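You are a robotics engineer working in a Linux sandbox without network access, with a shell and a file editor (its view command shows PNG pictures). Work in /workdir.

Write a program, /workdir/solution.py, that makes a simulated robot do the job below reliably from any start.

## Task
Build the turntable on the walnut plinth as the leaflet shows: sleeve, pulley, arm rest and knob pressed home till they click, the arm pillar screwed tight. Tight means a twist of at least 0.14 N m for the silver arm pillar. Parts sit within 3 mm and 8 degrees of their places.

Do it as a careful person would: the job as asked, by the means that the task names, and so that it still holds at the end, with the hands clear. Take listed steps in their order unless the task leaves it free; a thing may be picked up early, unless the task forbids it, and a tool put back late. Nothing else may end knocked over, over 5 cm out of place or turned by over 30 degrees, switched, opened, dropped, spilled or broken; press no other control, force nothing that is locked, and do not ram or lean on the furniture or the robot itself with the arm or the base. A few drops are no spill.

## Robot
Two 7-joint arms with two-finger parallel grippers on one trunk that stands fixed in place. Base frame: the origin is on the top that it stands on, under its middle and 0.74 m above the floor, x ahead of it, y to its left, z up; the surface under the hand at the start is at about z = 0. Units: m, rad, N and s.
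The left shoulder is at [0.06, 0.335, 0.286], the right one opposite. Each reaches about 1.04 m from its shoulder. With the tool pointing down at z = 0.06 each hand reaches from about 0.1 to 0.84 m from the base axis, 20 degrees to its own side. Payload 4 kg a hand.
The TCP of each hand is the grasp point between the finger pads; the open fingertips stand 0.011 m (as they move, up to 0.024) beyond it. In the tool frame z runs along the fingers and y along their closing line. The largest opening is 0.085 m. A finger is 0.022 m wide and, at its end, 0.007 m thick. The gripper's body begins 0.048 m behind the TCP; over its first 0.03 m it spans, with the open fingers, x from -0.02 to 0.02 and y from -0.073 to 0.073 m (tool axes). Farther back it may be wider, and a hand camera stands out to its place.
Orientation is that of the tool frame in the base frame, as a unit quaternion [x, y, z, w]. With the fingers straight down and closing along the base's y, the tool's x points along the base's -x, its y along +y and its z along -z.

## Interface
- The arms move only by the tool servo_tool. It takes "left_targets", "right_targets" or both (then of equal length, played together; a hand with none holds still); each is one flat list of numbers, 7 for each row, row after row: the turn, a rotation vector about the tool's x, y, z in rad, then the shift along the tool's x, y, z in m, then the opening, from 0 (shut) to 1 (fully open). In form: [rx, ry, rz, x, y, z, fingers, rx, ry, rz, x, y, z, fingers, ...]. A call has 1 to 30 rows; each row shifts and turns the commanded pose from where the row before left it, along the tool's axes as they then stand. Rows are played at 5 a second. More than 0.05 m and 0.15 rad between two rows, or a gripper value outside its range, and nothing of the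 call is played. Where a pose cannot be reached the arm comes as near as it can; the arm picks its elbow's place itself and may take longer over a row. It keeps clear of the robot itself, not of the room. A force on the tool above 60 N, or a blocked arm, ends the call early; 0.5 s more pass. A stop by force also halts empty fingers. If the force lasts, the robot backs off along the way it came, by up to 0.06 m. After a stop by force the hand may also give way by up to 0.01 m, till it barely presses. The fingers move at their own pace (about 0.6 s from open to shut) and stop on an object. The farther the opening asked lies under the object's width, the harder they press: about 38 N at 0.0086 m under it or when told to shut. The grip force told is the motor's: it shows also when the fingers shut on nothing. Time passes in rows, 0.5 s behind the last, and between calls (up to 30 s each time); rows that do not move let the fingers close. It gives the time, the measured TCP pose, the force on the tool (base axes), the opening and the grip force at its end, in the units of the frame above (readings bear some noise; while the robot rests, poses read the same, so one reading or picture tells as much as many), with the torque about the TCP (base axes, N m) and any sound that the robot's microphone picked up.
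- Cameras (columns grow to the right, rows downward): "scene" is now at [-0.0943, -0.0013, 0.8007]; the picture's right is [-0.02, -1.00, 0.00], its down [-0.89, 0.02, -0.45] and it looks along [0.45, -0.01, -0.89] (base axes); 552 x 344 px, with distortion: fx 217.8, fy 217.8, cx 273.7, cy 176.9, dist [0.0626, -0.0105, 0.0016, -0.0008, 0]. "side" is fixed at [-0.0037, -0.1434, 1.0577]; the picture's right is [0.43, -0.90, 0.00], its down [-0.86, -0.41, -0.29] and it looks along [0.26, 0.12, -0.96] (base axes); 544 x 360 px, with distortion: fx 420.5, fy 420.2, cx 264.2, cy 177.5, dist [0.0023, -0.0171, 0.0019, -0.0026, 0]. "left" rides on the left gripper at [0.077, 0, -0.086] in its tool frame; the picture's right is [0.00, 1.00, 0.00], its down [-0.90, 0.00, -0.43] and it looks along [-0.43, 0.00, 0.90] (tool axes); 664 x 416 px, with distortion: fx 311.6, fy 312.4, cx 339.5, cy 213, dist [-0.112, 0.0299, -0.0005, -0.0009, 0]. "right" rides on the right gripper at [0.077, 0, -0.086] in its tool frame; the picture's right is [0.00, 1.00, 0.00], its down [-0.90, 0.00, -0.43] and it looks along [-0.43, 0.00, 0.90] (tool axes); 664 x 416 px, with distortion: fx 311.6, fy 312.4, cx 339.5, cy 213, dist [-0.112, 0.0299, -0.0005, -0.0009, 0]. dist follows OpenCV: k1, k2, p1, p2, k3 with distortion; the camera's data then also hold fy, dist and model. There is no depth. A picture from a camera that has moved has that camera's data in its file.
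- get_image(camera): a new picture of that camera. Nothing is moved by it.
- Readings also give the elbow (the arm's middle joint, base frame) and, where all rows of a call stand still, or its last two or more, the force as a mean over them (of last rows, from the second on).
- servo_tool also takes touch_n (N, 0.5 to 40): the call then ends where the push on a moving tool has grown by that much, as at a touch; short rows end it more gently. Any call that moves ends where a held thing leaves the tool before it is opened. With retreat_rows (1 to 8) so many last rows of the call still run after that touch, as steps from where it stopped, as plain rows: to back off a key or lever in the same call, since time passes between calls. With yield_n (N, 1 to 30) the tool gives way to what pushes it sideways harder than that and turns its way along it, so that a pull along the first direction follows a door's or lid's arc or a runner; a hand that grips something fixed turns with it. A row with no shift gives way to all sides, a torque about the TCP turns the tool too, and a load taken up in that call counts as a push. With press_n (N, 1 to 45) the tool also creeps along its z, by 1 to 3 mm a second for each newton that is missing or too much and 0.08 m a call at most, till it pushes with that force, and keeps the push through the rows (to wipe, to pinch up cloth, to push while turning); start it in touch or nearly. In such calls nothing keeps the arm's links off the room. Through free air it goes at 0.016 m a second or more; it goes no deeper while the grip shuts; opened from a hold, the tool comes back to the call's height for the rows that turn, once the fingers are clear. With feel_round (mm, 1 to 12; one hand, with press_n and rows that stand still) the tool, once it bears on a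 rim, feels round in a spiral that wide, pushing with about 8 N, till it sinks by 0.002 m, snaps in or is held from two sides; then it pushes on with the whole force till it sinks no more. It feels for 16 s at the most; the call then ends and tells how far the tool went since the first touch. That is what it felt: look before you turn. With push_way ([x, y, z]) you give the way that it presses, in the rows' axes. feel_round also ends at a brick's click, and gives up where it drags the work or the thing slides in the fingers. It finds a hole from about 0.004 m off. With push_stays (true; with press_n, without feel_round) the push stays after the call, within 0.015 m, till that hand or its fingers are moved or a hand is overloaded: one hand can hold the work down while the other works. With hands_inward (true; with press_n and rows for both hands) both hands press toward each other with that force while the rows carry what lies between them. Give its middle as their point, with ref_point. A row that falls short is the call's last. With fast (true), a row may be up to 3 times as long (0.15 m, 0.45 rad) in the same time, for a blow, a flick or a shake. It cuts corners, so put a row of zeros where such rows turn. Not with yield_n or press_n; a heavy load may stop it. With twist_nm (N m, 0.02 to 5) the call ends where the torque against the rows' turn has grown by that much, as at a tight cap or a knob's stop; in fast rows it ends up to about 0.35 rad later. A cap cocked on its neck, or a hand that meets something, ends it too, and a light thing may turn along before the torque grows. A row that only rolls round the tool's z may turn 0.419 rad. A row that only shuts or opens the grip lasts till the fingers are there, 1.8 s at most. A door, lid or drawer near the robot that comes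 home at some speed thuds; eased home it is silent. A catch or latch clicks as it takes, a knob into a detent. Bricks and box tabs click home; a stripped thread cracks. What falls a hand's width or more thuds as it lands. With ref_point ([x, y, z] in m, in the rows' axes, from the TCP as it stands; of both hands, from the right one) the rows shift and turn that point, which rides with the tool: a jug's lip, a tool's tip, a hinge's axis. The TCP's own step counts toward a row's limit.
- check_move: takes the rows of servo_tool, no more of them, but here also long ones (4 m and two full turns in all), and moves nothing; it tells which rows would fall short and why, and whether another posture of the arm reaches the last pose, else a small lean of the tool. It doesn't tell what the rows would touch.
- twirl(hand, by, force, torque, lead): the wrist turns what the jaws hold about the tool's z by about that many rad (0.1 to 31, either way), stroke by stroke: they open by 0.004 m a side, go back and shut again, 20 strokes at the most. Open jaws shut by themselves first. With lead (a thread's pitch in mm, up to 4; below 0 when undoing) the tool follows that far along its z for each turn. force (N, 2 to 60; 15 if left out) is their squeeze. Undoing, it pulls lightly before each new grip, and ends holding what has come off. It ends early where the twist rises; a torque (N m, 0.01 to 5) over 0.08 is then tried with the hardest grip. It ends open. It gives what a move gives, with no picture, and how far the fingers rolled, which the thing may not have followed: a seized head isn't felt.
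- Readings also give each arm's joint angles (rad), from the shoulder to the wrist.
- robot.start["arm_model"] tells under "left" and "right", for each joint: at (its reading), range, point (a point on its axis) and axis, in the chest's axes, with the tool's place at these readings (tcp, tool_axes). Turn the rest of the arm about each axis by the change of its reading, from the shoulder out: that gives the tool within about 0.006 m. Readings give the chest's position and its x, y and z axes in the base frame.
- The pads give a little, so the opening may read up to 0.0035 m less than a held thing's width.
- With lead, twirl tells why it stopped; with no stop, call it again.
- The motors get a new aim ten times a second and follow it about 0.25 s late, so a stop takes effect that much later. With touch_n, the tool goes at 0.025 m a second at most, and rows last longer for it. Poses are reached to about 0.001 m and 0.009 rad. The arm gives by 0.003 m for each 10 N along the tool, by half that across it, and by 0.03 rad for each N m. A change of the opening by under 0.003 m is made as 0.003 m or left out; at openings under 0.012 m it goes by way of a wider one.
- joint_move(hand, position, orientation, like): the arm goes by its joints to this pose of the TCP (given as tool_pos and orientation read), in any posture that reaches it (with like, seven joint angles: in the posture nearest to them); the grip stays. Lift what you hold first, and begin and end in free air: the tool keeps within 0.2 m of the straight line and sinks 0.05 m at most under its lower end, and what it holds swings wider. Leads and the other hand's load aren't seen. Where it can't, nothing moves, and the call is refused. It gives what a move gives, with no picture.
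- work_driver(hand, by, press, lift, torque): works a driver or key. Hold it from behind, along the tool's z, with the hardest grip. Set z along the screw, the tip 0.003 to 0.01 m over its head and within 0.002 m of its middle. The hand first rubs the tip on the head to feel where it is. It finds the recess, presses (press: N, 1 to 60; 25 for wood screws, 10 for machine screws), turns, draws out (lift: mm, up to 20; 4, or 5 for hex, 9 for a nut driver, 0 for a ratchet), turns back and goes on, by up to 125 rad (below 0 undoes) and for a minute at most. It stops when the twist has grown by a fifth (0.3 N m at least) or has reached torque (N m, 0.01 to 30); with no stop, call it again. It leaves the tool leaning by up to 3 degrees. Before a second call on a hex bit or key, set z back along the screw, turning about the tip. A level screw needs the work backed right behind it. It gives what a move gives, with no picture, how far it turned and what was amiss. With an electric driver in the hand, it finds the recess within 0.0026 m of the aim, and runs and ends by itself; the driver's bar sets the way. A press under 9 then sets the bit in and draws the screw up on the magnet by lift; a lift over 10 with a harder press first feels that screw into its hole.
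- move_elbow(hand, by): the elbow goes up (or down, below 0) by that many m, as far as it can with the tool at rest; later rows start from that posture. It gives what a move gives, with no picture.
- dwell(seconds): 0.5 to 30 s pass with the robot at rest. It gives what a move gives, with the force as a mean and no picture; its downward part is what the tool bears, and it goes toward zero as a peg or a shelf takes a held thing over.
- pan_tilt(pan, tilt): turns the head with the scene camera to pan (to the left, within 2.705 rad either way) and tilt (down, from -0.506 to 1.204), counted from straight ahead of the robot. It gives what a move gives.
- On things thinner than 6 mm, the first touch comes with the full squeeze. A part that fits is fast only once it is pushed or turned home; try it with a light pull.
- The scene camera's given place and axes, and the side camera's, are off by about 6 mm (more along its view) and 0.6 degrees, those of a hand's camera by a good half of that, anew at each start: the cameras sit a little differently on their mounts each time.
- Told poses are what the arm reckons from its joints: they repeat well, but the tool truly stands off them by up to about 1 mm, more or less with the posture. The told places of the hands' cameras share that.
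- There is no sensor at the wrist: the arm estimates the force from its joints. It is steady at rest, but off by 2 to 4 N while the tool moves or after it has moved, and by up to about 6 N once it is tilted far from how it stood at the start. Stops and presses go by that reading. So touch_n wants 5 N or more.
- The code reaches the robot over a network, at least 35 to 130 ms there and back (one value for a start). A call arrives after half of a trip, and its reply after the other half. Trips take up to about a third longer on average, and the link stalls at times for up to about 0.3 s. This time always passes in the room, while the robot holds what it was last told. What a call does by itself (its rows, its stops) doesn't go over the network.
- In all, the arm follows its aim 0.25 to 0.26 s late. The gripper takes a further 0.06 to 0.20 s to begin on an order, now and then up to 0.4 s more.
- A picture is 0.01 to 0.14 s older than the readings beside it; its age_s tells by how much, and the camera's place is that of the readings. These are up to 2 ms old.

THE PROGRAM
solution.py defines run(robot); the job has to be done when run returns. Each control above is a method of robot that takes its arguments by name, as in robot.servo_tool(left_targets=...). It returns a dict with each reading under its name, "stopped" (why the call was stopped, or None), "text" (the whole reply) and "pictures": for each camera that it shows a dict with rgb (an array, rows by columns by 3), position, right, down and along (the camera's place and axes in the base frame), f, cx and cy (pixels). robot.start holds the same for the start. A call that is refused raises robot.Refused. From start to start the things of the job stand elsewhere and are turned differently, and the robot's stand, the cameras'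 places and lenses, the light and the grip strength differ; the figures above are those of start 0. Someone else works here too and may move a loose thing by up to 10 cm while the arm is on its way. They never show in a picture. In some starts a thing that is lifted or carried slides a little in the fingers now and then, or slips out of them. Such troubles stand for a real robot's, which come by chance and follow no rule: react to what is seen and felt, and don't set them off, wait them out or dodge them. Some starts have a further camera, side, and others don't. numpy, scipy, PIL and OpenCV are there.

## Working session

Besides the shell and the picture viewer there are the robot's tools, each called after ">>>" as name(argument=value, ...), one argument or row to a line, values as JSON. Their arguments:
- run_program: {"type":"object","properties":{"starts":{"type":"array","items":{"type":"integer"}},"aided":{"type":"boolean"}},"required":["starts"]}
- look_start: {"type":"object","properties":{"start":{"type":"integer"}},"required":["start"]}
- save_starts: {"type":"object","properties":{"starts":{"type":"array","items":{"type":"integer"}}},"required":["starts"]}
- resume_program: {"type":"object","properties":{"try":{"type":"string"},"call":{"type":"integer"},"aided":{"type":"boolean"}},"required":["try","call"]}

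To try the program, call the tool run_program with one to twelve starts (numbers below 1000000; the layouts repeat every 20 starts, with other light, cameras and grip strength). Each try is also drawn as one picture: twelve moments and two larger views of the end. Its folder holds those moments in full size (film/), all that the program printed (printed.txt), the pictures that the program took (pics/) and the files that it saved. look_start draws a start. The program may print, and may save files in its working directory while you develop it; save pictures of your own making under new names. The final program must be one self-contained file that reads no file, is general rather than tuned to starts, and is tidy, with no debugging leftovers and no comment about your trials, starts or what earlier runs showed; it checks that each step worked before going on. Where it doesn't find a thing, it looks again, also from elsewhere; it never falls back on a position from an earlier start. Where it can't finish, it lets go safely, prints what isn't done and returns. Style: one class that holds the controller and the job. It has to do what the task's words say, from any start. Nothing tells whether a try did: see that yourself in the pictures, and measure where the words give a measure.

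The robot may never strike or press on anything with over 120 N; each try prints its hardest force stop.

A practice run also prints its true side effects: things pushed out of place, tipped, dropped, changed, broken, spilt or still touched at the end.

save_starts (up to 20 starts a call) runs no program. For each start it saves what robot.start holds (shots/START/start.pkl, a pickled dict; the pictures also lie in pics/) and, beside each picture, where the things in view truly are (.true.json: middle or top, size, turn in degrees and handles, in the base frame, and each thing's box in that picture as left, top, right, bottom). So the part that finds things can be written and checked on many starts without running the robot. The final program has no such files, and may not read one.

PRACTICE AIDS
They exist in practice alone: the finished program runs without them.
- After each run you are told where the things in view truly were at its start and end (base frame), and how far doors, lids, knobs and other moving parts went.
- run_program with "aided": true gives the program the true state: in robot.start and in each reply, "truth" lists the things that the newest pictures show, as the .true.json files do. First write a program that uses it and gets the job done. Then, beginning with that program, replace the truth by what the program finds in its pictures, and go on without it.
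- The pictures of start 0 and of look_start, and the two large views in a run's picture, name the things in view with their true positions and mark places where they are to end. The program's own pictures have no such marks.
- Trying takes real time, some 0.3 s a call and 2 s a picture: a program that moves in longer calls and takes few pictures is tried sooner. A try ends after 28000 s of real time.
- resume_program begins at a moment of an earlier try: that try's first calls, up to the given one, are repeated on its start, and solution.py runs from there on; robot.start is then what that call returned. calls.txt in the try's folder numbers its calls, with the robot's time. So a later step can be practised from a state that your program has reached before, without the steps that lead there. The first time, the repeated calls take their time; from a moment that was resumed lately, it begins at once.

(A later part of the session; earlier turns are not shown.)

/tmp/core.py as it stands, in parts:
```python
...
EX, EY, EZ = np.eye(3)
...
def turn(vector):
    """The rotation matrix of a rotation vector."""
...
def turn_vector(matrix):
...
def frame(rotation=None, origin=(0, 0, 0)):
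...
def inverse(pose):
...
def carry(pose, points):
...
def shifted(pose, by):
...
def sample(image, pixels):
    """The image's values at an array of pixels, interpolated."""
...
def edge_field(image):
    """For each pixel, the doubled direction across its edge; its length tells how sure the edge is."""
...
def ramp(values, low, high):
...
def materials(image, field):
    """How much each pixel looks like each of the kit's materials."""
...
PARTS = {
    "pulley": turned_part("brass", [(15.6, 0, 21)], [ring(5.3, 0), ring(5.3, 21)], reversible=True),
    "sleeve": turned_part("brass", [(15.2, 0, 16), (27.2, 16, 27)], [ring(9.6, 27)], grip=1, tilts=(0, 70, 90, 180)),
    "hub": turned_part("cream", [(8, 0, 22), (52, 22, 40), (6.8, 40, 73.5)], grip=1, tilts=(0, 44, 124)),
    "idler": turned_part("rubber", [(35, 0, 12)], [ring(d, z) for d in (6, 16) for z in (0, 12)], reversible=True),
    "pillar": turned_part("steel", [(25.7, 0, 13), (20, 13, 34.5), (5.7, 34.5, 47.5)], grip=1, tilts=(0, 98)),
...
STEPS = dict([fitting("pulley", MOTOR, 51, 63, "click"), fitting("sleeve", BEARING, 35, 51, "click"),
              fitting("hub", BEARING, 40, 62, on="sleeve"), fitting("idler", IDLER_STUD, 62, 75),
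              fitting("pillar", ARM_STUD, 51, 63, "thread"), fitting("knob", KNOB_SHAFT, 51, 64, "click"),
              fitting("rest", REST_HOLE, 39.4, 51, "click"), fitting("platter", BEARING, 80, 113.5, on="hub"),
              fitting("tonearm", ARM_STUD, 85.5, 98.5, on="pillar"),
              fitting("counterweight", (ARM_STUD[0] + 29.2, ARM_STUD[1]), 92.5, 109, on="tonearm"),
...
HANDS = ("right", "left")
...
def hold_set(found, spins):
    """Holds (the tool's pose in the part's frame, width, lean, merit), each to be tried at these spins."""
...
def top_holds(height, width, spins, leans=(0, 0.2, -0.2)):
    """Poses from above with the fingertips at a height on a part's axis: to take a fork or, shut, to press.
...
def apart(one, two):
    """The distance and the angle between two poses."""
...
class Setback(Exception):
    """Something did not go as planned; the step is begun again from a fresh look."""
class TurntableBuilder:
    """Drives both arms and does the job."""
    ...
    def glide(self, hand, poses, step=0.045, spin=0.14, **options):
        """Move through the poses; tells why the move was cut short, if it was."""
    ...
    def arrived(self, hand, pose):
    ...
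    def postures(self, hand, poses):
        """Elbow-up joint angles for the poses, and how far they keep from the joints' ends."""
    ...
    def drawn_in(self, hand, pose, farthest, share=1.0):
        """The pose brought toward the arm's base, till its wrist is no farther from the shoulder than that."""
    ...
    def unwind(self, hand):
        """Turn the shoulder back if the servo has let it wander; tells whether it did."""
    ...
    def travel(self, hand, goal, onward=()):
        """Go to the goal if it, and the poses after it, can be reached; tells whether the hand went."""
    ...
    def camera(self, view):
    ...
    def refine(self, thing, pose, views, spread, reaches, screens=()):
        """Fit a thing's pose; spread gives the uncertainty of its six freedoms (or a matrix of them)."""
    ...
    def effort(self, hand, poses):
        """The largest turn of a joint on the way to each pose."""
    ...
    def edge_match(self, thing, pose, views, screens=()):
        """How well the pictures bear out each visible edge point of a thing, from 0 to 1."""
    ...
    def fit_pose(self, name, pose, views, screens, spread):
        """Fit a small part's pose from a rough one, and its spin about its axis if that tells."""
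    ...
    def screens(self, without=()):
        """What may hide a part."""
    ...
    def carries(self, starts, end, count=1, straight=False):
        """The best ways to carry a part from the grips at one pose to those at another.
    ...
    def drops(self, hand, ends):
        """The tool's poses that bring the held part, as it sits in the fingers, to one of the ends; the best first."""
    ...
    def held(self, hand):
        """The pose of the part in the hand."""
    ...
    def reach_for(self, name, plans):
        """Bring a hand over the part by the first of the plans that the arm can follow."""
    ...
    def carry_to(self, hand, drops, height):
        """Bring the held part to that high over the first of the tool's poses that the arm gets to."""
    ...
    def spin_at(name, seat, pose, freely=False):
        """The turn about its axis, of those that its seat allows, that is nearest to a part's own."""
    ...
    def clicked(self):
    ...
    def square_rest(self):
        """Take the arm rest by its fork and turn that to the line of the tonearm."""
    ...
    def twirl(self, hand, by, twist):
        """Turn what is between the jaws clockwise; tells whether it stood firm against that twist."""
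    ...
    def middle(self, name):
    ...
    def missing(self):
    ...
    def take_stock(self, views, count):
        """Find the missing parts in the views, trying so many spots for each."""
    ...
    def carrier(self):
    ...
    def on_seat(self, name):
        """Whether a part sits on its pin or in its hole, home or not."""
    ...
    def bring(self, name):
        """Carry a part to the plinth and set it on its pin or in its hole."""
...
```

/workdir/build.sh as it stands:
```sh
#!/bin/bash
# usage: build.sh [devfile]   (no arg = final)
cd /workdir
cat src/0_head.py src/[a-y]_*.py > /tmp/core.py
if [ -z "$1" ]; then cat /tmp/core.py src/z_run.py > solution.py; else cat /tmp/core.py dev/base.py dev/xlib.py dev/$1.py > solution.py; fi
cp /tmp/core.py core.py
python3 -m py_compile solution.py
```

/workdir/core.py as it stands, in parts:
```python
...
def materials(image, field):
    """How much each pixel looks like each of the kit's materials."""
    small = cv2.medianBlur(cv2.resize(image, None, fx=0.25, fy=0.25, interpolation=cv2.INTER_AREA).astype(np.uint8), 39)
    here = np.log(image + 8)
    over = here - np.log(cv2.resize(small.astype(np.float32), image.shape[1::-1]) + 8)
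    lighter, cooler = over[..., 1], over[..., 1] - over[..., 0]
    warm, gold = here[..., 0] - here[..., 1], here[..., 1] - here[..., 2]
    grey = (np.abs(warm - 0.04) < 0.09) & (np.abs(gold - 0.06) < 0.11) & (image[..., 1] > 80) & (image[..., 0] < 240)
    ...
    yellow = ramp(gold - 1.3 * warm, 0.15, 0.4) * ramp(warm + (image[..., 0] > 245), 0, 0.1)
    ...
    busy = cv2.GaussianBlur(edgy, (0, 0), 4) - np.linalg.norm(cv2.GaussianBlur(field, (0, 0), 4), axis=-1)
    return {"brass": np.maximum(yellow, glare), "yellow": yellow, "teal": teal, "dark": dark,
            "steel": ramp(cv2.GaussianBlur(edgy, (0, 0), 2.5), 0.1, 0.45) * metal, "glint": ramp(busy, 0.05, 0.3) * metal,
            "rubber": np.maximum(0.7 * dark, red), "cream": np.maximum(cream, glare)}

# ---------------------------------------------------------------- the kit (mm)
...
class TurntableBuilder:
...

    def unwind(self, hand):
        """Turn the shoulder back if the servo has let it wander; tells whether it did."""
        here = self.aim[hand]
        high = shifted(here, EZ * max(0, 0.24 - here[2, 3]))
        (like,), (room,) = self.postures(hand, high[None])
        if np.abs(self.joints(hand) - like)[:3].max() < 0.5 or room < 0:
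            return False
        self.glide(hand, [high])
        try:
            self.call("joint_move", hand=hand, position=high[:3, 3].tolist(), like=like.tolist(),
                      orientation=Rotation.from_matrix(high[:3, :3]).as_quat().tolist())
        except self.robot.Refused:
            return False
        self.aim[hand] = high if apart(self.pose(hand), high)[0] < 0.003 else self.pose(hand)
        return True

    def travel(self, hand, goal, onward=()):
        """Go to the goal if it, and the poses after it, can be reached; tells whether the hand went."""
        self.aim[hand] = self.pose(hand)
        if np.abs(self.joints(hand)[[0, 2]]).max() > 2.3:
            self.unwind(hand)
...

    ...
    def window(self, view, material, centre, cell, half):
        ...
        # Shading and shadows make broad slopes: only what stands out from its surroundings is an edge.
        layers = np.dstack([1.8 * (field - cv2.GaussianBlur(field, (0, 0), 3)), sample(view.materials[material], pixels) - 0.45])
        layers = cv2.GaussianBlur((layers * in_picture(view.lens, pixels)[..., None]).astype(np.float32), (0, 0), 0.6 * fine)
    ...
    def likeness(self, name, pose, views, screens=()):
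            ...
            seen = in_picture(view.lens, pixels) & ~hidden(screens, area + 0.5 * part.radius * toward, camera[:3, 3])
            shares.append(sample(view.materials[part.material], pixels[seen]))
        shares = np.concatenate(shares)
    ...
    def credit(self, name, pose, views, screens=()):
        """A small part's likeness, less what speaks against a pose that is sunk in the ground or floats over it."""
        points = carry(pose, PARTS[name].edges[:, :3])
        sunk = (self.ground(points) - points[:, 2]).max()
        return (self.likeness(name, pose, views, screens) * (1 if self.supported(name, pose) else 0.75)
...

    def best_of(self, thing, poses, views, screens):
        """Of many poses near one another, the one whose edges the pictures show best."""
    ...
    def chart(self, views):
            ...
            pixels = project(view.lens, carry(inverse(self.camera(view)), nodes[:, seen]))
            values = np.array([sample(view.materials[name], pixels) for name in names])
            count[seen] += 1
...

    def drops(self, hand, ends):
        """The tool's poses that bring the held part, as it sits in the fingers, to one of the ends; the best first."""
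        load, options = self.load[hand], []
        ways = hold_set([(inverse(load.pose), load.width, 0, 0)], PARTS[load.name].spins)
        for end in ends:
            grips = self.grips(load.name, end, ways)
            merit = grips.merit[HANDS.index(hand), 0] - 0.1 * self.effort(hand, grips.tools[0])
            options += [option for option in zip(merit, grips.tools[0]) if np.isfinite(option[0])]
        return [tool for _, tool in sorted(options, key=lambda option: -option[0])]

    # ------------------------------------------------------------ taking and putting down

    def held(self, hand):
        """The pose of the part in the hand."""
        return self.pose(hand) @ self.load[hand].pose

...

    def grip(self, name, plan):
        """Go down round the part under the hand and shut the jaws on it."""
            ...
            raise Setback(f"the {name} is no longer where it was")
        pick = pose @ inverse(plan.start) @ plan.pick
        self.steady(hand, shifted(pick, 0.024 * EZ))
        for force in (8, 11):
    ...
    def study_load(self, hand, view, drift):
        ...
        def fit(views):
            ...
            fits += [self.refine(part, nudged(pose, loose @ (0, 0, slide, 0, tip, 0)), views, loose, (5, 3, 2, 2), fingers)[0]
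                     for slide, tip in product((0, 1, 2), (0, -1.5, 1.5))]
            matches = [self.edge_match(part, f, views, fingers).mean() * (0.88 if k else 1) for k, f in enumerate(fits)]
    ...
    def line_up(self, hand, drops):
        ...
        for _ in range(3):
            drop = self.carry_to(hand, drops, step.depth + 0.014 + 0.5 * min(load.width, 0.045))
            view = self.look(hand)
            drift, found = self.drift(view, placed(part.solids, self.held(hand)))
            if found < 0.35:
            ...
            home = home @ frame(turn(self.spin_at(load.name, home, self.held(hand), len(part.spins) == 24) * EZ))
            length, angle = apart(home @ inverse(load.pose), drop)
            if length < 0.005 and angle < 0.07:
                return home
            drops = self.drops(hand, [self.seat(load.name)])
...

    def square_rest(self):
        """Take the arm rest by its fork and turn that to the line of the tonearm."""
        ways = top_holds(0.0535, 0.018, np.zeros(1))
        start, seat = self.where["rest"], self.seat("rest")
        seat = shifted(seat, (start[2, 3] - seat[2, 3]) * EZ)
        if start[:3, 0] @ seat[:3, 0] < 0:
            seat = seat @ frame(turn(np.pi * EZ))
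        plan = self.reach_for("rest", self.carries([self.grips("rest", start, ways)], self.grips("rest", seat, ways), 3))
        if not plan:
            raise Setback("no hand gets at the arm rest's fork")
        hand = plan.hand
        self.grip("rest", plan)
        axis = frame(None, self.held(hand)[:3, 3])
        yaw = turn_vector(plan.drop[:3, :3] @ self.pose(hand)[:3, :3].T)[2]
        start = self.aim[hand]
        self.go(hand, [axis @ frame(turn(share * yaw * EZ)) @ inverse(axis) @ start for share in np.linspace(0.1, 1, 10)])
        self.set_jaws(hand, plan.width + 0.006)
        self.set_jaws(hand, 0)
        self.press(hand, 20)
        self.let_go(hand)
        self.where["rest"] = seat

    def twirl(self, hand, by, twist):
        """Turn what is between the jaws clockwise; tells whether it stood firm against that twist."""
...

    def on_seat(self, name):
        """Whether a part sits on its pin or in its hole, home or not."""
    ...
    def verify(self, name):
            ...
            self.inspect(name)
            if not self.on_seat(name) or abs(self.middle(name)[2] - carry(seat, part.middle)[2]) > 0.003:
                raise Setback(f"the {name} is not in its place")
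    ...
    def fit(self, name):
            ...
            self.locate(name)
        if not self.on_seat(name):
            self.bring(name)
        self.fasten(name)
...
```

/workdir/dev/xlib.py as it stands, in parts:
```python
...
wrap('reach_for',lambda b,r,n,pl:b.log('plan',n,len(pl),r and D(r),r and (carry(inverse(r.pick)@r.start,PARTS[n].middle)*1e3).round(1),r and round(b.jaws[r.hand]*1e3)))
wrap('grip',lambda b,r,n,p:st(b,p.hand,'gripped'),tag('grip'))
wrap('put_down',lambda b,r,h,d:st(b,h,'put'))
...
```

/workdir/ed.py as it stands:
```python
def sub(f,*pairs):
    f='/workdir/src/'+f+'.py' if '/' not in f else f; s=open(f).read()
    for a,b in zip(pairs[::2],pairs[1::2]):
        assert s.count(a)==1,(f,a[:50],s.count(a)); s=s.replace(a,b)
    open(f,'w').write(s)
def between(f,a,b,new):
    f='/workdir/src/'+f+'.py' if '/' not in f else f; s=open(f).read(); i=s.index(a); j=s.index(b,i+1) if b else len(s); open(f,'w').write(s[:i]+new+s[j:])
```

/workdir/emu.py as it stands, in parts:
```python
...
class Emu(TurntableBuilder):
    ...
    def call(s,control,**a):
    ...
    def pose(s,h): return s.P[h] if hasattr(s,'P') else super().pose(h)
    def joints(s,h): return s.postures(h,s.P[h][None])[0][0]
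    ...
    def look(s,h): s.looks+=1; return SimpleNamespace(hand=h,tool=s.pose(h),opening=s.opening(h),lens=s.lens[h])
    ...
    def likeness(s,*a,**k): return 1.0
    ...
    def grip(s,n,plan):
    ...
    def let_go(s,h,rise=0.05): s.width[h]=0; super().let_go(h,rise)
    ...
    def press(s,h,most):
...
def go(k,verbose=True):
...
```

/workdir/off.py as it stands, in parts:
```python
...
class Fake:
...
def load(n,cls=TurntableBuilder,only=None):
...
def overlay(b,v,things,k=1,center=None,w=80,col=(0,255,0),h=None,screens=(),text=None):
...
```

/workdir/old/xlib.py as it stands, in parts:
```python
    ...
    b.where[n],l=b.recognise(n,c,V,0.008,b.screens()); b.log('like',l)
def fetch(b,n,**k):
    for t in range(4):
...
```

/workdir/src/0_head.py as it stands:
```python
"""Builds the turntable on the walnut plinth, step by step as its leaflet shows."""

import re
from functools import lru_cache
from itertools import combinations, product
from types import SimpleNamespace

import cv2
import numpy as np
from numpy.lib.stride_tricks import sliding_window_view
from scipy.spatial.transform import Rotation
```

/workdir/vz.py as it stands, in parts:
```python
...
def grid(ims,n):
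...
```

```bash
cd /workdir && cat > ry.py <<'E'
from off import *
import sys,os
if not os.path.exists('fork_set.pkl') or 'new' in sys.argv:
    S=[]
    for f in sorted(glob.glob('runs/02[0-9]_*/dump.pkl')+glob.glob('runs/03[0-9]_*/dump.pkl')):
        d=pickle.load(open(f,'rb')); r=f.split('/')[1]
        sh=[s for s in d['shots'] if 'rest' in s['truth'] and s['tag'].startswith(('grip rest','verify rest','lineup')) and s['truth']['rest']['tilt']<8 and s['truth']['rest']['centre'][2]>0.06 and s['tag']!='lineup ']
        if sh: S.append((r,{k:v for k,v in d.items() if k!='shots'},sh))
    pickle.dump(S,open('fork_set.pkl','wb'))
S=pickle.load(open('fork_set.pkl','rb'))
for r,d,sh in S: print(r,[(s['tag'][:4],s['truth']['rest']['yaw'],s['truth']['rest']['tilt']) for s in sh])
E
python3 ry.py new; grep -h -B0 "gripped" runs/02[0-4]_*/log.txt | awk '$NF<0.0205 && $NF>0.017' | sed -E 's/ +/ /g' | head -30
```

```text
020_start0 [('grip', 152.0, 0), ('veri', 91.0, 0)]
020_start1 [('grip', 27.0, 0), ('grip', -136.0, 0), ('grip', 134.0, 0)]
020_start2 [('grip', -141.0, 0), ('veri', -90.0, 0)]
021_start40 [('grip', 74.0, 0), ('veri', 90.0, 0)]
021_start41 [('grip', 35.0, 0), ('veri', 91.0, 0)]
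021_start43 [('grip', 119.0, 0), ('veri', 90.0, 0)]
023_start42 [('grip', -153.0, 0), ('veri', -92.0, 0)]
023_start45 [('grip', -2.0, 0), ('veri', -90.0, 0)]
023_start46 [('grip', 93.0, 0), ('veri', 91.0, 0)]
023_start47 [('grip', 34.0, 0), ('veri', 92.0, 0)]
023_start48 [('grip', 118.0, 0), ('veri', 90.0, 0)]
024_start49 [('grip', 16.0, 0), ('veri', 91.0, 0)]
024_start55 [('grip', 64.0, 0), ('veri', 79.0, 0)]
024_start56 [('grip', 167.0, 0), ('veri', 86.0, 0)]
024_start57 [('grip', -59.0, 0), ('veri', -90.0, 0)]
024_start64 [('grip', 51.0, 0), ('veri', 80.0, 0)]
024_start71 [('grip', -105.0, 0), ('veri', -89.0, 0)]
[253 353s v52] gripped l [ -46.9 -320.2 8.9] F [0.6, 0.7, 3.3] w 0.0196 
[372 649s v68] gripped l [ -29. -112.5 42. ] F [0.5, 1.7, 0.2] w 0.018 
[267 424s v52] gripped l [ -45.7 -319.3 9. ] F [-1.7, -2.1, 0.3] w 0.0201 
[537 957s v95] gripped l [ -29.9 -111.5 41.8] F [-1.0, -1.6, -1.3] w 0.0182 
[802 1336s v150] gripped l [ -30.8 -111.8 42.3] F [0.8, -3.8, -0.6] w 0.0182 
[883 1456s v164] gripped l [ -29. -111.8 42.1] F [0.0, -2.7, 0.8] w 0.0182 
[312 468s v64] gripped l [ -47.5 -319.2 8.9] F [-0.4, 0.2, 2.2] w 0.0199 
[348 446s v66] gripped l [ -46.7 -320. 8.9] F [0.1, -0.1, -1.2] w 0.02 
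[543 858s v100] gripped r [ -29.9 -112. 42.3] F [0.8, 0.2, -0.2] w 0.0179 
[237 400s v51] gripped l [ -46.8 -319.5 9. ] F [-0.5, -0.7, 1.6] w 0.02 
[360 717s v69] gripped r [ -30.9 -112.3 42.2] F [-1.7, -0.3, 0.0] w 0.018 
[248 418s v55] gripped l [ -47. -319.6 9. ] F [1.2, 0.8, 0.1] w 0.0197 
[374 729s v71] gripped l [ -29.8 -112.5 42.2] F [-0.6, -0.6, 1.5] w 0.018 
[277 431s v59] gripped l [ -46.4 -321.2 9. ] F [-0.1, -0.4, 1.7] w 0.0199 
[347 645s v71] gripped l [ -29.3 -111.4 42.3] F [-2.0, -1.1, -0.9] w 0.018 
[320 504s v63] gripped l [ -46.2 -320.4 9. ] F [-0.2, -0.6, 1.5] w 0.0199 
[257 541s v1] gripped l [ 58.3 -111.6 50.6] F [2.1, -0.3, 2.0] w 0.0196 
[301 511s v61] gripped l [ -47.3 -320.5 8.9] F [-0.2, 0.8, 1.2] w 0.0198 
[383 751s v73] gripped r [ -30.4 -111.6 42.8] F [-0.6, -0.4, 0.0] w 0.0179 
[260 400s v50] gripped l [ -47.1 -319.8 8.9] F [-1.4, 0.5, 4.1] w 0.0196 
[381 709s v67] gripped r [ -29.7 -112.3 41.2] F [-2.4, 1.0, -1.2] w 0.0181 
[247 388s v56] gripped l [ -47.2 -318.9 9. ] F [-1.5, -1.1, 1.0] w 0.0197 
[346 651s v69] gripped l [ -29.2 -110.4 43.4] F [-0.5, -0.5, 1.0] w 0.018 
[229 371s v48] gripped l [ -47.1 -320.3 9. ] F [0.0, 1.0, 2.2] w 0.02 
[329 651s v62] gripped r [ -30. -113. 43.4] F [-0.6, -0.4, 0.3] w 0.0181 
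[230 366s v51] gripped l [ -46. -320. 9.] F [-0.3, -0.8, 1.3] w 0.0196 
[303 603s v63] gripped l [ -29.8 -113. 41.8] F [0.4, -0.3, 1.2] w 0.018 
[278 578s v59] gripped l [ -46. -319.4 9. ] F [-1.5, 1.6, 1.2] w 0.0197 
[298 611s v62] gripped l [-64. -82.6 51. ] F [-1.1, 1.7, 0.5] w 0.0197 
[400 925s v78] gripped l [ -29.6 -111.4 42.2] F [-2.4, 1.3, 1.1] w 0.018 
```

```bash
cd /workdir && cat >> ry.py <<'E'
def mk(d,s):
    d['start']['pictures']={h:dict(f=311.6,cx=339.5,cy=213,rgb=np.zeros((416,664,3))) for h in HANDS}
    b=TurntableBuilder(Fake(d['start']))
    for k,v in d.items():
        if k not in('shots','start'): setattr(b,k,v)
    im=cv2.GaussianBlur(s['rgb'].astype(np.float32),(0,0),0.7)
    return b,SimpleNamespace(**s,image=im,field=edge_field(im),materials=materials(im,edge_field(im)))
def yaw(p): return np.degrees(np.arctan2(p[1,0],p[0,0]))
def wrapd(a): return (a+90)%180-90
ims=[]
rng=np.random.default_rng(0)
for r,d,sh in S:
    out=[]
    for s in sh:
        b,v=mk(d,s); t=s['truth']['rest']; b.where={k:p for k,p in b.where.items() if k in('pulley','sleeve','hub','idler','pillar','knob')}
        scr=b.screens(); part=PARTS['rest']
        true=frame(turn(np.radians(t['yaw']+90)*EZ),np.array(t['centre'])-0.0308*EZ)
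        start=shifted(true@frame(turn(rng.uniform(-.25,.25)*EZ)),np.r_[rng.normal(0,.0007,2),0])
        p0=b.refine(part,start,[v],np.diag([0.002,0.002,0.0002,0,0,0.01]),(5,3,2,2),scr)[0]
        p1=b.fit_pose('rest',start,[v],scr,np.diag([0.002,0.002,0.0002,0,0,0.15]))
        fits=[b.refine(part,p0@frame(turn(a*EZ)),[v],np.array([0.0005,0.0005,0.0005,0,0,0.06]),(2,2,2),scr)[0] for a in np.arange(-0.4,0.41,0.1)]
        p2=max(fits,key=lambda p:(b.edge_match(part,p,[v],scr)-0.2).sum())
        out.append(s['tag'][:1]+' '+' '.join(f"{wrapd(yaw(p)-yaw(true)):.1f}" for p in (start,p1,p2)))
        if r[:3]=='024':
            c=carry(true,(0,0,0.055)); w=0.016*312/np.linalg.norm(b.camera(v)[:3,3]-c)
            ims.append(cv2.resize(overlay(b,v,[(part,p2)],125/w,c,w,text=r[4:]+s['tag'][:4]),(250,250)))
    print(r,' | '.join(out))
cv2.imwrite('v/a.png',grid(ims,6))
E
sed -i 's/^for r,d,sh in S: print.*//' ry.py; python3 ry.py
```

```text
020_start0 g 3.9 0.2 1.6 | v -13.9 -2.2 -2.3
020_start1 g 3.1 -0.3 -1.2 | g 12.5 0.1 2.8 | g 10.2 -0.3 2.3
020_start2 g -9.3 0.3 -1.2 | v -5.7 0.2 2.2
021_start40 g -10.8 -0.1 0.1 | v 3.3 0.1 -0.4
021_start41 g 13.8 0.6 1.3 | v 5.4 0.2 1.0
021_start43 g 6.3 0.2 -2.1 | v -0.4 0.8 2.4
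023_start42 g -4.1 -0.1 -2.0 | v 2.7 -0.8 -2.1
023_start45 g 11.2 1.7 0.5 | v -11.9 0.1 0.0
023_start46 g -7.5 -0.7 -1.0 | v -4.7 1.2 3.8
023_start47 g 8.5 0.1 1.3 | v -2.7 0.3 1.2
023_start48 g 2.3 -0.6 -1.7 | v -8.6 -0.3 0.3
024_start49 g -11.3 -0.2 0.1 | v -1.7 0.1 -0.6
024_start55 g 14.2 -0.7 -1.7 | v 7.4 -0.6 -1.6
024_start56 g 8.2 -0.3 0.7 | v 6.0 -0.6 -2.3
024_start57 g 6.6 0.2 -1.9 | v -13.9 -0.1 0.7
024_start64 g 13.1 -0.1 -1.9 | v 11.2 8.6 -0.1
024_start71 g -7.7 0.1 -0.6 | v -6.7 -0.4 -0.5
```

View /workdir/v/a.png

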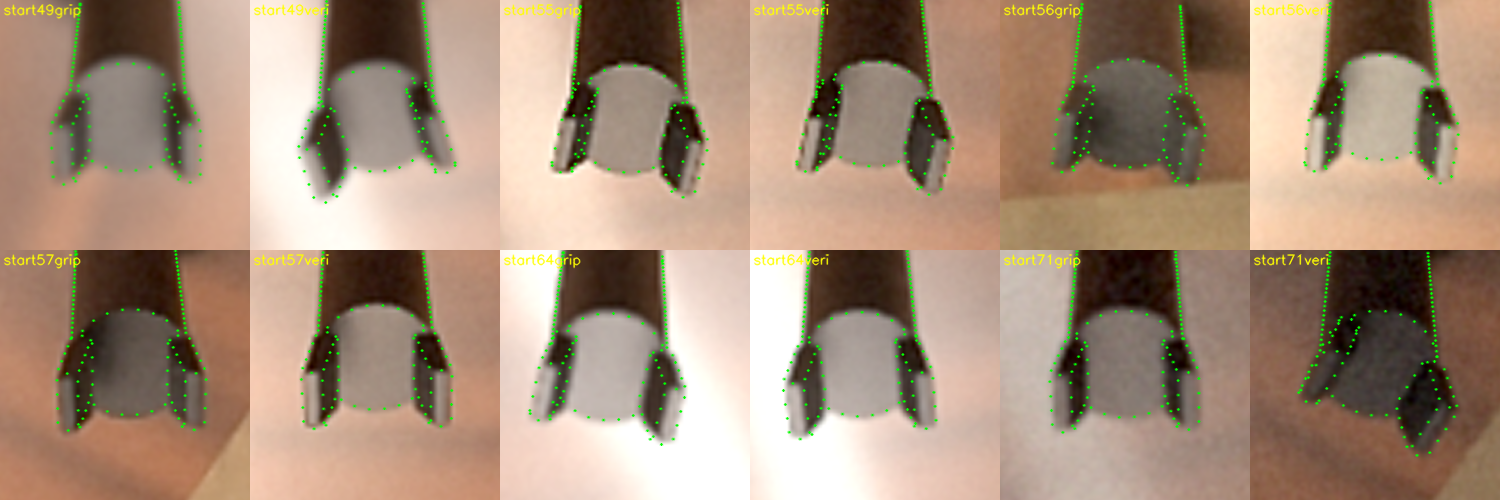

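```bash
cd /workdir && python3 - <<'E'
from ed import *
# memory
sub('a_geo','''    """How much each pixel looks like each of the kit's materials."""''','''    """How much each pixel looks like each of the kit's materials, from 0 to 255."""''',
'''    return {"brass": np.maximum(yellow, glare), "yellow": yellow, "teal": teal, "dark": dark,
            "steel": ramp(cv2.GaussianBlur(edgy, (0, 0), 2.5), 0.1, 0.45) * metal, "glint": ramp(busy, 0.05, 0.3) * metal,
            "rubber": np.maximum(0.7 * dark, red), "cream": np.maximum(cream, glare)}
''','''    shares = {"brass": np.maximum(yellow, glare), "yellow": yellow, "teal": teal, "dark": dark,
              "steel": ramp(cv2.GaussianBlur(edgy, (0, 0), 2.5), 0.1, 0.45) * metal,
              "glint": ramp(busy, 0.05, 0.3) * metal,
              "rubber": np.maximum(0.7 * dark, red), "cream": np.maximum(cream, glare)}
    return {name: np.round(255 * share).astype(np.uint8) for name, share in shares.items()}


def looks_like(view, material, pixels):
    """How much a view looks like a material at these pixels, from 0 to 1."""
    return sample(view.materials[material], pixels) / np.float32(255)
''')
sub('e_find','''sample(view.materials[material], pixels) - 0.45])''','''looks_like(view, material, pixels) - 0.45])''',
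 'shares.append(sample(view.materials[part.material], pixels[seen]))','shares.append(looks_like(view, part.material, pixels[seen]))',
 'values = np.array([sample(view.materials[name], pixels) for name in names])','values = np.array([looks_like(view, name, pixels) for name in names])',
'''        points = carry(pose, PARTS[name].edges[:, :3])
        sunk =''','''        if self.on_seat(name, pose):
            return self.likeness(name, pose, views, screens)
        points = carry(pose, PARTS[name].edges[:, :3])
        sunk =''',
'''    def best_of(self, thing''','''    def fork_pose(self, pose, views, screens):
        """The upright arm rest's pose, with the turn of its fork fitted."""
        fitted = self.fit_pose("rest", pose, views, screens, np.diag([0.002, 0.002, 0.0002, 0, 0, 0.15]))
        return fitted @ frame(turn(np.pi * (fitted[:3, 0] @ pose[:3, 0] < 0) * EZ))

    def best_of(self, thing''')
between('i_job','    def on_seat(self, name):','    def fetch(','''    def on_seat(self, name, pose):
        """Whether a part in this pose sits on its pin or in its hole, home or not."""
        part = PARTS[name]
        x, y, z = carry(inverse(self.seat(name)) @ pose, part.middle) - part.middle
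        upright = abs(pose[2, 2]) if part.reversible else pose[2, 2]
        return np.hypot(x, y) < 0.003 and -0.004 < z < STEPS[name].depth - 0.003 and upright > 0.98

''')
sub('i_job','if not self.on_seat(name) or abs(self.middle(name)[2] - carry(seat, part.middle)[2]) > 0.003:',
 'if (name not in self.where or not self.on_seat(name, self.where[name])\n                    or abs(self.middle(name)[2] - carry(seat, part.middle)[2]) > 0.003):',
 '''        if not self.on_seat(name):
            self.bring(name)''','''        if self.carrier() or not self.on_seat(name, self.where[name]):
            self.bring(name)''')
# drops with lift
between('f_plan','    def drops(self, hand, ends):',None,'''    def drops(self, hand, ends):
        """The tool's poses that bring the held part, as it sits in the fingers, to one of the ends; the best first.

        Where the fingers would touch down before the part does, they stop that much short."""
        load, options = self.load[hand], []
        ways = hold_set([(inverse(load.pose), load.width, 0, 0)], PARTS[load.name].spins)
        for short in (0, 0.003, 0.006, 0.01, 0.016):
            for end in ends:
                grips = self.grips(load.name, shifted(end, short * EZ), ways)
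                merit = grips.merit[HANDS.index(hand), 0] - 0.1 * self.effort(hand, grips.tools[0])
                options += [option for option in zip(merit, grips.tools[0]) if np.isfinite(option[0])]
            if options:
                break
        return [tool for _, tool in sorted(options, key=lambda option: -option[0])]
''')
sub('g_hands','''            drop = self.carry_to(hand, drops, step.depth + 0.014 + 0.5 * min(load.width, 0.045))
            view = self.look(hand)
''','''            drop = self.carry_to(hand, drops, step.depth + 0.014 + 0.5 * min(load.width, 0.045))
            view, before = self.look(hand), load.pose
''','''            length, angle = apart(home @ inverse(load.pose), drop)
            if length < 0.005 and angle < 0.07:
''','''            if apart(load.pose, before)[0] < 0.003 and apart(home @ inverse(load.pose), drop)[1] < 0.07:
''','for slide, tip in product((0, 1, 2), (0, -1.5, 1.5))','for slide, tip in product((-1, 0, 1, 2), (0, -1.5, 1.5))',
'''    def grip(self, name, plan):''','''    def grip(self, name, plan, by_fork=False):''',
'''        pick = pose @ inverse(plan.start) @ plan.pick
''','''        self.where[name] = pose = self.fork_pose(pose, [view], screens) if by_fork else pose
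        pick = pose @ inverse(plan.start) @ plan.pick
''')
between('g_hands','    def square_rest(self):','    def twirl(','''    def square_rest(self):
        """Turn the arm rest by its fork till that is seen to be in the line of the tonearm, and press it down."""
        ways = top_holds(0.0535, 0.018, np.zeros(1))
        for _ in range(4):
            start, seat = self.where["rest"], self.seat("rest")
            seat = shifted(seat, (start[2, 3] - seat[2, 3]) * EZ) @ frame(turn(self.spin_at("rest", seat, start) * EZ))
            plan = self.reach_for("rest", self.carries([self.grips("rest", start, ways)], self.grips("rest", seat, ways), 3))
            if not plan:
                raise Setback("no hand gets at the arm rest's fork")
            hand = plan.hand
            self.grip("rest", plan, by_fork=True)
            axis, yaw = frame(None, self.held(hand)[:3, 3]), turn_vector(seat[:3, :3] @ self.held(hand)[:3, :3].T)[2]
            self.go(hand, [axis @ frame(turn(share * yaw * EZ)) @ inverse(axis) @ self.aim[hand]
                           for share in np.linspace(0, 1, 2 + int(abs(yaw) / 0.12))[1:]])
            if abs(yaw) < 0.05:
                self.press(hand, 20)
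            self.let_go(hand)
            self.where["rest"] = seat
            if abs(yaw) < 0.05 or self.clicked():
                return
        raise Setback("the arm rest's fork does not stay square")

''')
between('c_move','    def unwind(self, hand):','    def travel(','''    def unwind(self, hand):
        """Turn the shoulder back if the servo has let it wander; tells whether it did."""
        here = self.aim[hand]
        high = shifted(here, EZ * max(0, 0.24 - here[2, 3]))
        poses = np.array([here, high, self.drawn_in(hand, high, 0.62)])
        angles, room = self.postures(hand, poses)
        last = 1 if room[1] > min(0.1, room[2]) else 2
        if np.abs(self.joints(hand) - angles[0])[:3].max() < 0.5 or room[last] < 0:
            return False
        goal = poses[last]
        self.glide(hand, list(poses[1:last + 1]))
        try:
            self.call("joint_move", hand=hand, position=goal[:3, 3].tolist(), like=angles[last].tolist(),
                      orientation=Rotation.from_matrix(goal[:3, :3]).as_quat().tolist())
        except self.robot.Refused:
            return False
        self.aim[hand] = goal if self.arrived(hand, goal) else self.pose(hand)
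        return True

''')
E
grep -n "on_seat" src/*.py emu.py dev/*.py; sed -n 30,50p emu.py; sed -i "s/wrap('grip',lambda b,r,n,p:/wrap('grip',lambda b,r,n,p,**k:/" dev/xlib.py; grep -n "materials\[" *.py | grep -v "^core\|^solution" | head
```

```text
src/e_find.py:103:        if self.on_seat(name, pose):
src/i_job.py:23:    def on_seat(self, name, pose):
src/i_job.py:97:            if (name not in self.where or not self.on_seat(name, self.where[name])
src/i_job.py:126:        if self.carrier() or not self.on_seat(name, self.where[name]):
    def audit(s,*a): pass
    def search(s,*a):
        for n in STEPS:
            if n not in s.where and not s.carrier(): s.where[n]=s.last_seen[n]
    def grip(s,n,plan):
        s.note+=f" {plan.hand[0]}{-plan.merit:.1f}"
        h=plan.hand; s.look(h); s.go(h,[plan.pick]); s.width[h]=plan.width-0.001; s.set_jaws(h,0)
        s.load[h]=SimpleNamespace(name=n,width=plan.width,pose=inverse(s.pose(h))@plan.start,tries=0); s.forget(n)
    def let_go(s,h,rise=0.05): s.width[h]=0; super().let_go(h,rise)
    def put_down(s,h,drops):
        d=s.carry_to(h,drops,0.03); s.go(h,[d]); n=s.load[h].name; s.let_go(h); s.note+=f' put{tilt(s.where[n]):.0f}'
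    def insert(s,h,home,short=0): s.go(h,[home@inverse(s.load[h].pose)])
    def press(s,h,most):
        if most>30: s.sounds='snap'
    def touch_top(s,n):
        s.lower=lambda *a:True
        return super().touch_top(n)[0],0.001
    def screw(s,h): s.where['pillar'],s.load[h]=s.seat('pillar'),None; s.width[h]=0; s.tight=True; s.set_jaws(h,0.028); s.rise(h,0.05)
    def report(s,t): s.note+=' !'+t.split(': ')[-1][:40]; s.errs+=1; s.hook(s,t)
    hook=staticmethod(lambda s,t:None)
    def close_ups(s,p,c,*a,**k):
rq.py:19:        layers = np.dstack([f, sample(view.materials[material], pixels) - 0.45])
```

```bash
cd /workdir && export OMP_NUM_THREADS=1 OPENBLAS_NUM_THREADS=1 && python3 - <<'E'
from ed import *
sub('i_job','''        """Whether a part in this pose sits on its pin or in its hole, home or not."""
        part = PARTS[name]
''','''        """Whether a part in this pose sits on its pin or in its hole, wanting at most to be pressed or screwed home."""
        part, step = PARTS[name], STEPS[name]
''','''        return np.hypot(x, y) < 0.003 and -0.004 < z < STEPS[name].depth - 0.003 and upright > 0.98
''','''        return np.hypot(x, y) < 0.003 and -0.004 < z < (step.depth - 0.003 if step.fastening else 0.003) and upright > 0.98
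''')
sub('/workdir/emu.py','def grip(s,n,plan):','def grip(s,n,plan,by_fork=False):')
E
./build.sh a1; cat > mem.py <<'E'
from off import *
import resource
b,V=load((24,49),only=lambda i,s:s['tag'] in('cal','survey') and i<28); V=[v for v in V if v]
print(len(V),resource.getrusage(0).ru_maxrss//1024); b.where={}; b.fitted=[]; b.examine=lambda n,f:print('examine',n,[round(x.credit,2) for x in f])
t=time.time(); b.take_stock(V,6); print(b.missing(),resource.getrusage(0).ru_maxrss//1024,time.time()-t)
E
(python3 mem.py & timeout 500 python3 emu.py 0 4 2>&1 | tail -5; wait)
```

```text
0 T364 looks69 bad0 cpu17 rest l10.4 put90 r5.9 r1.1 r1.1
4 T341 looks69 bad0 cpu15 rest r8.9 put90 r5.7 r1.1 r1.1
25 381
examine rest [np.float64(0.51), np.float64(0.09), np.float64(0.06)]
['rest'] 479 46.19210505485535
```

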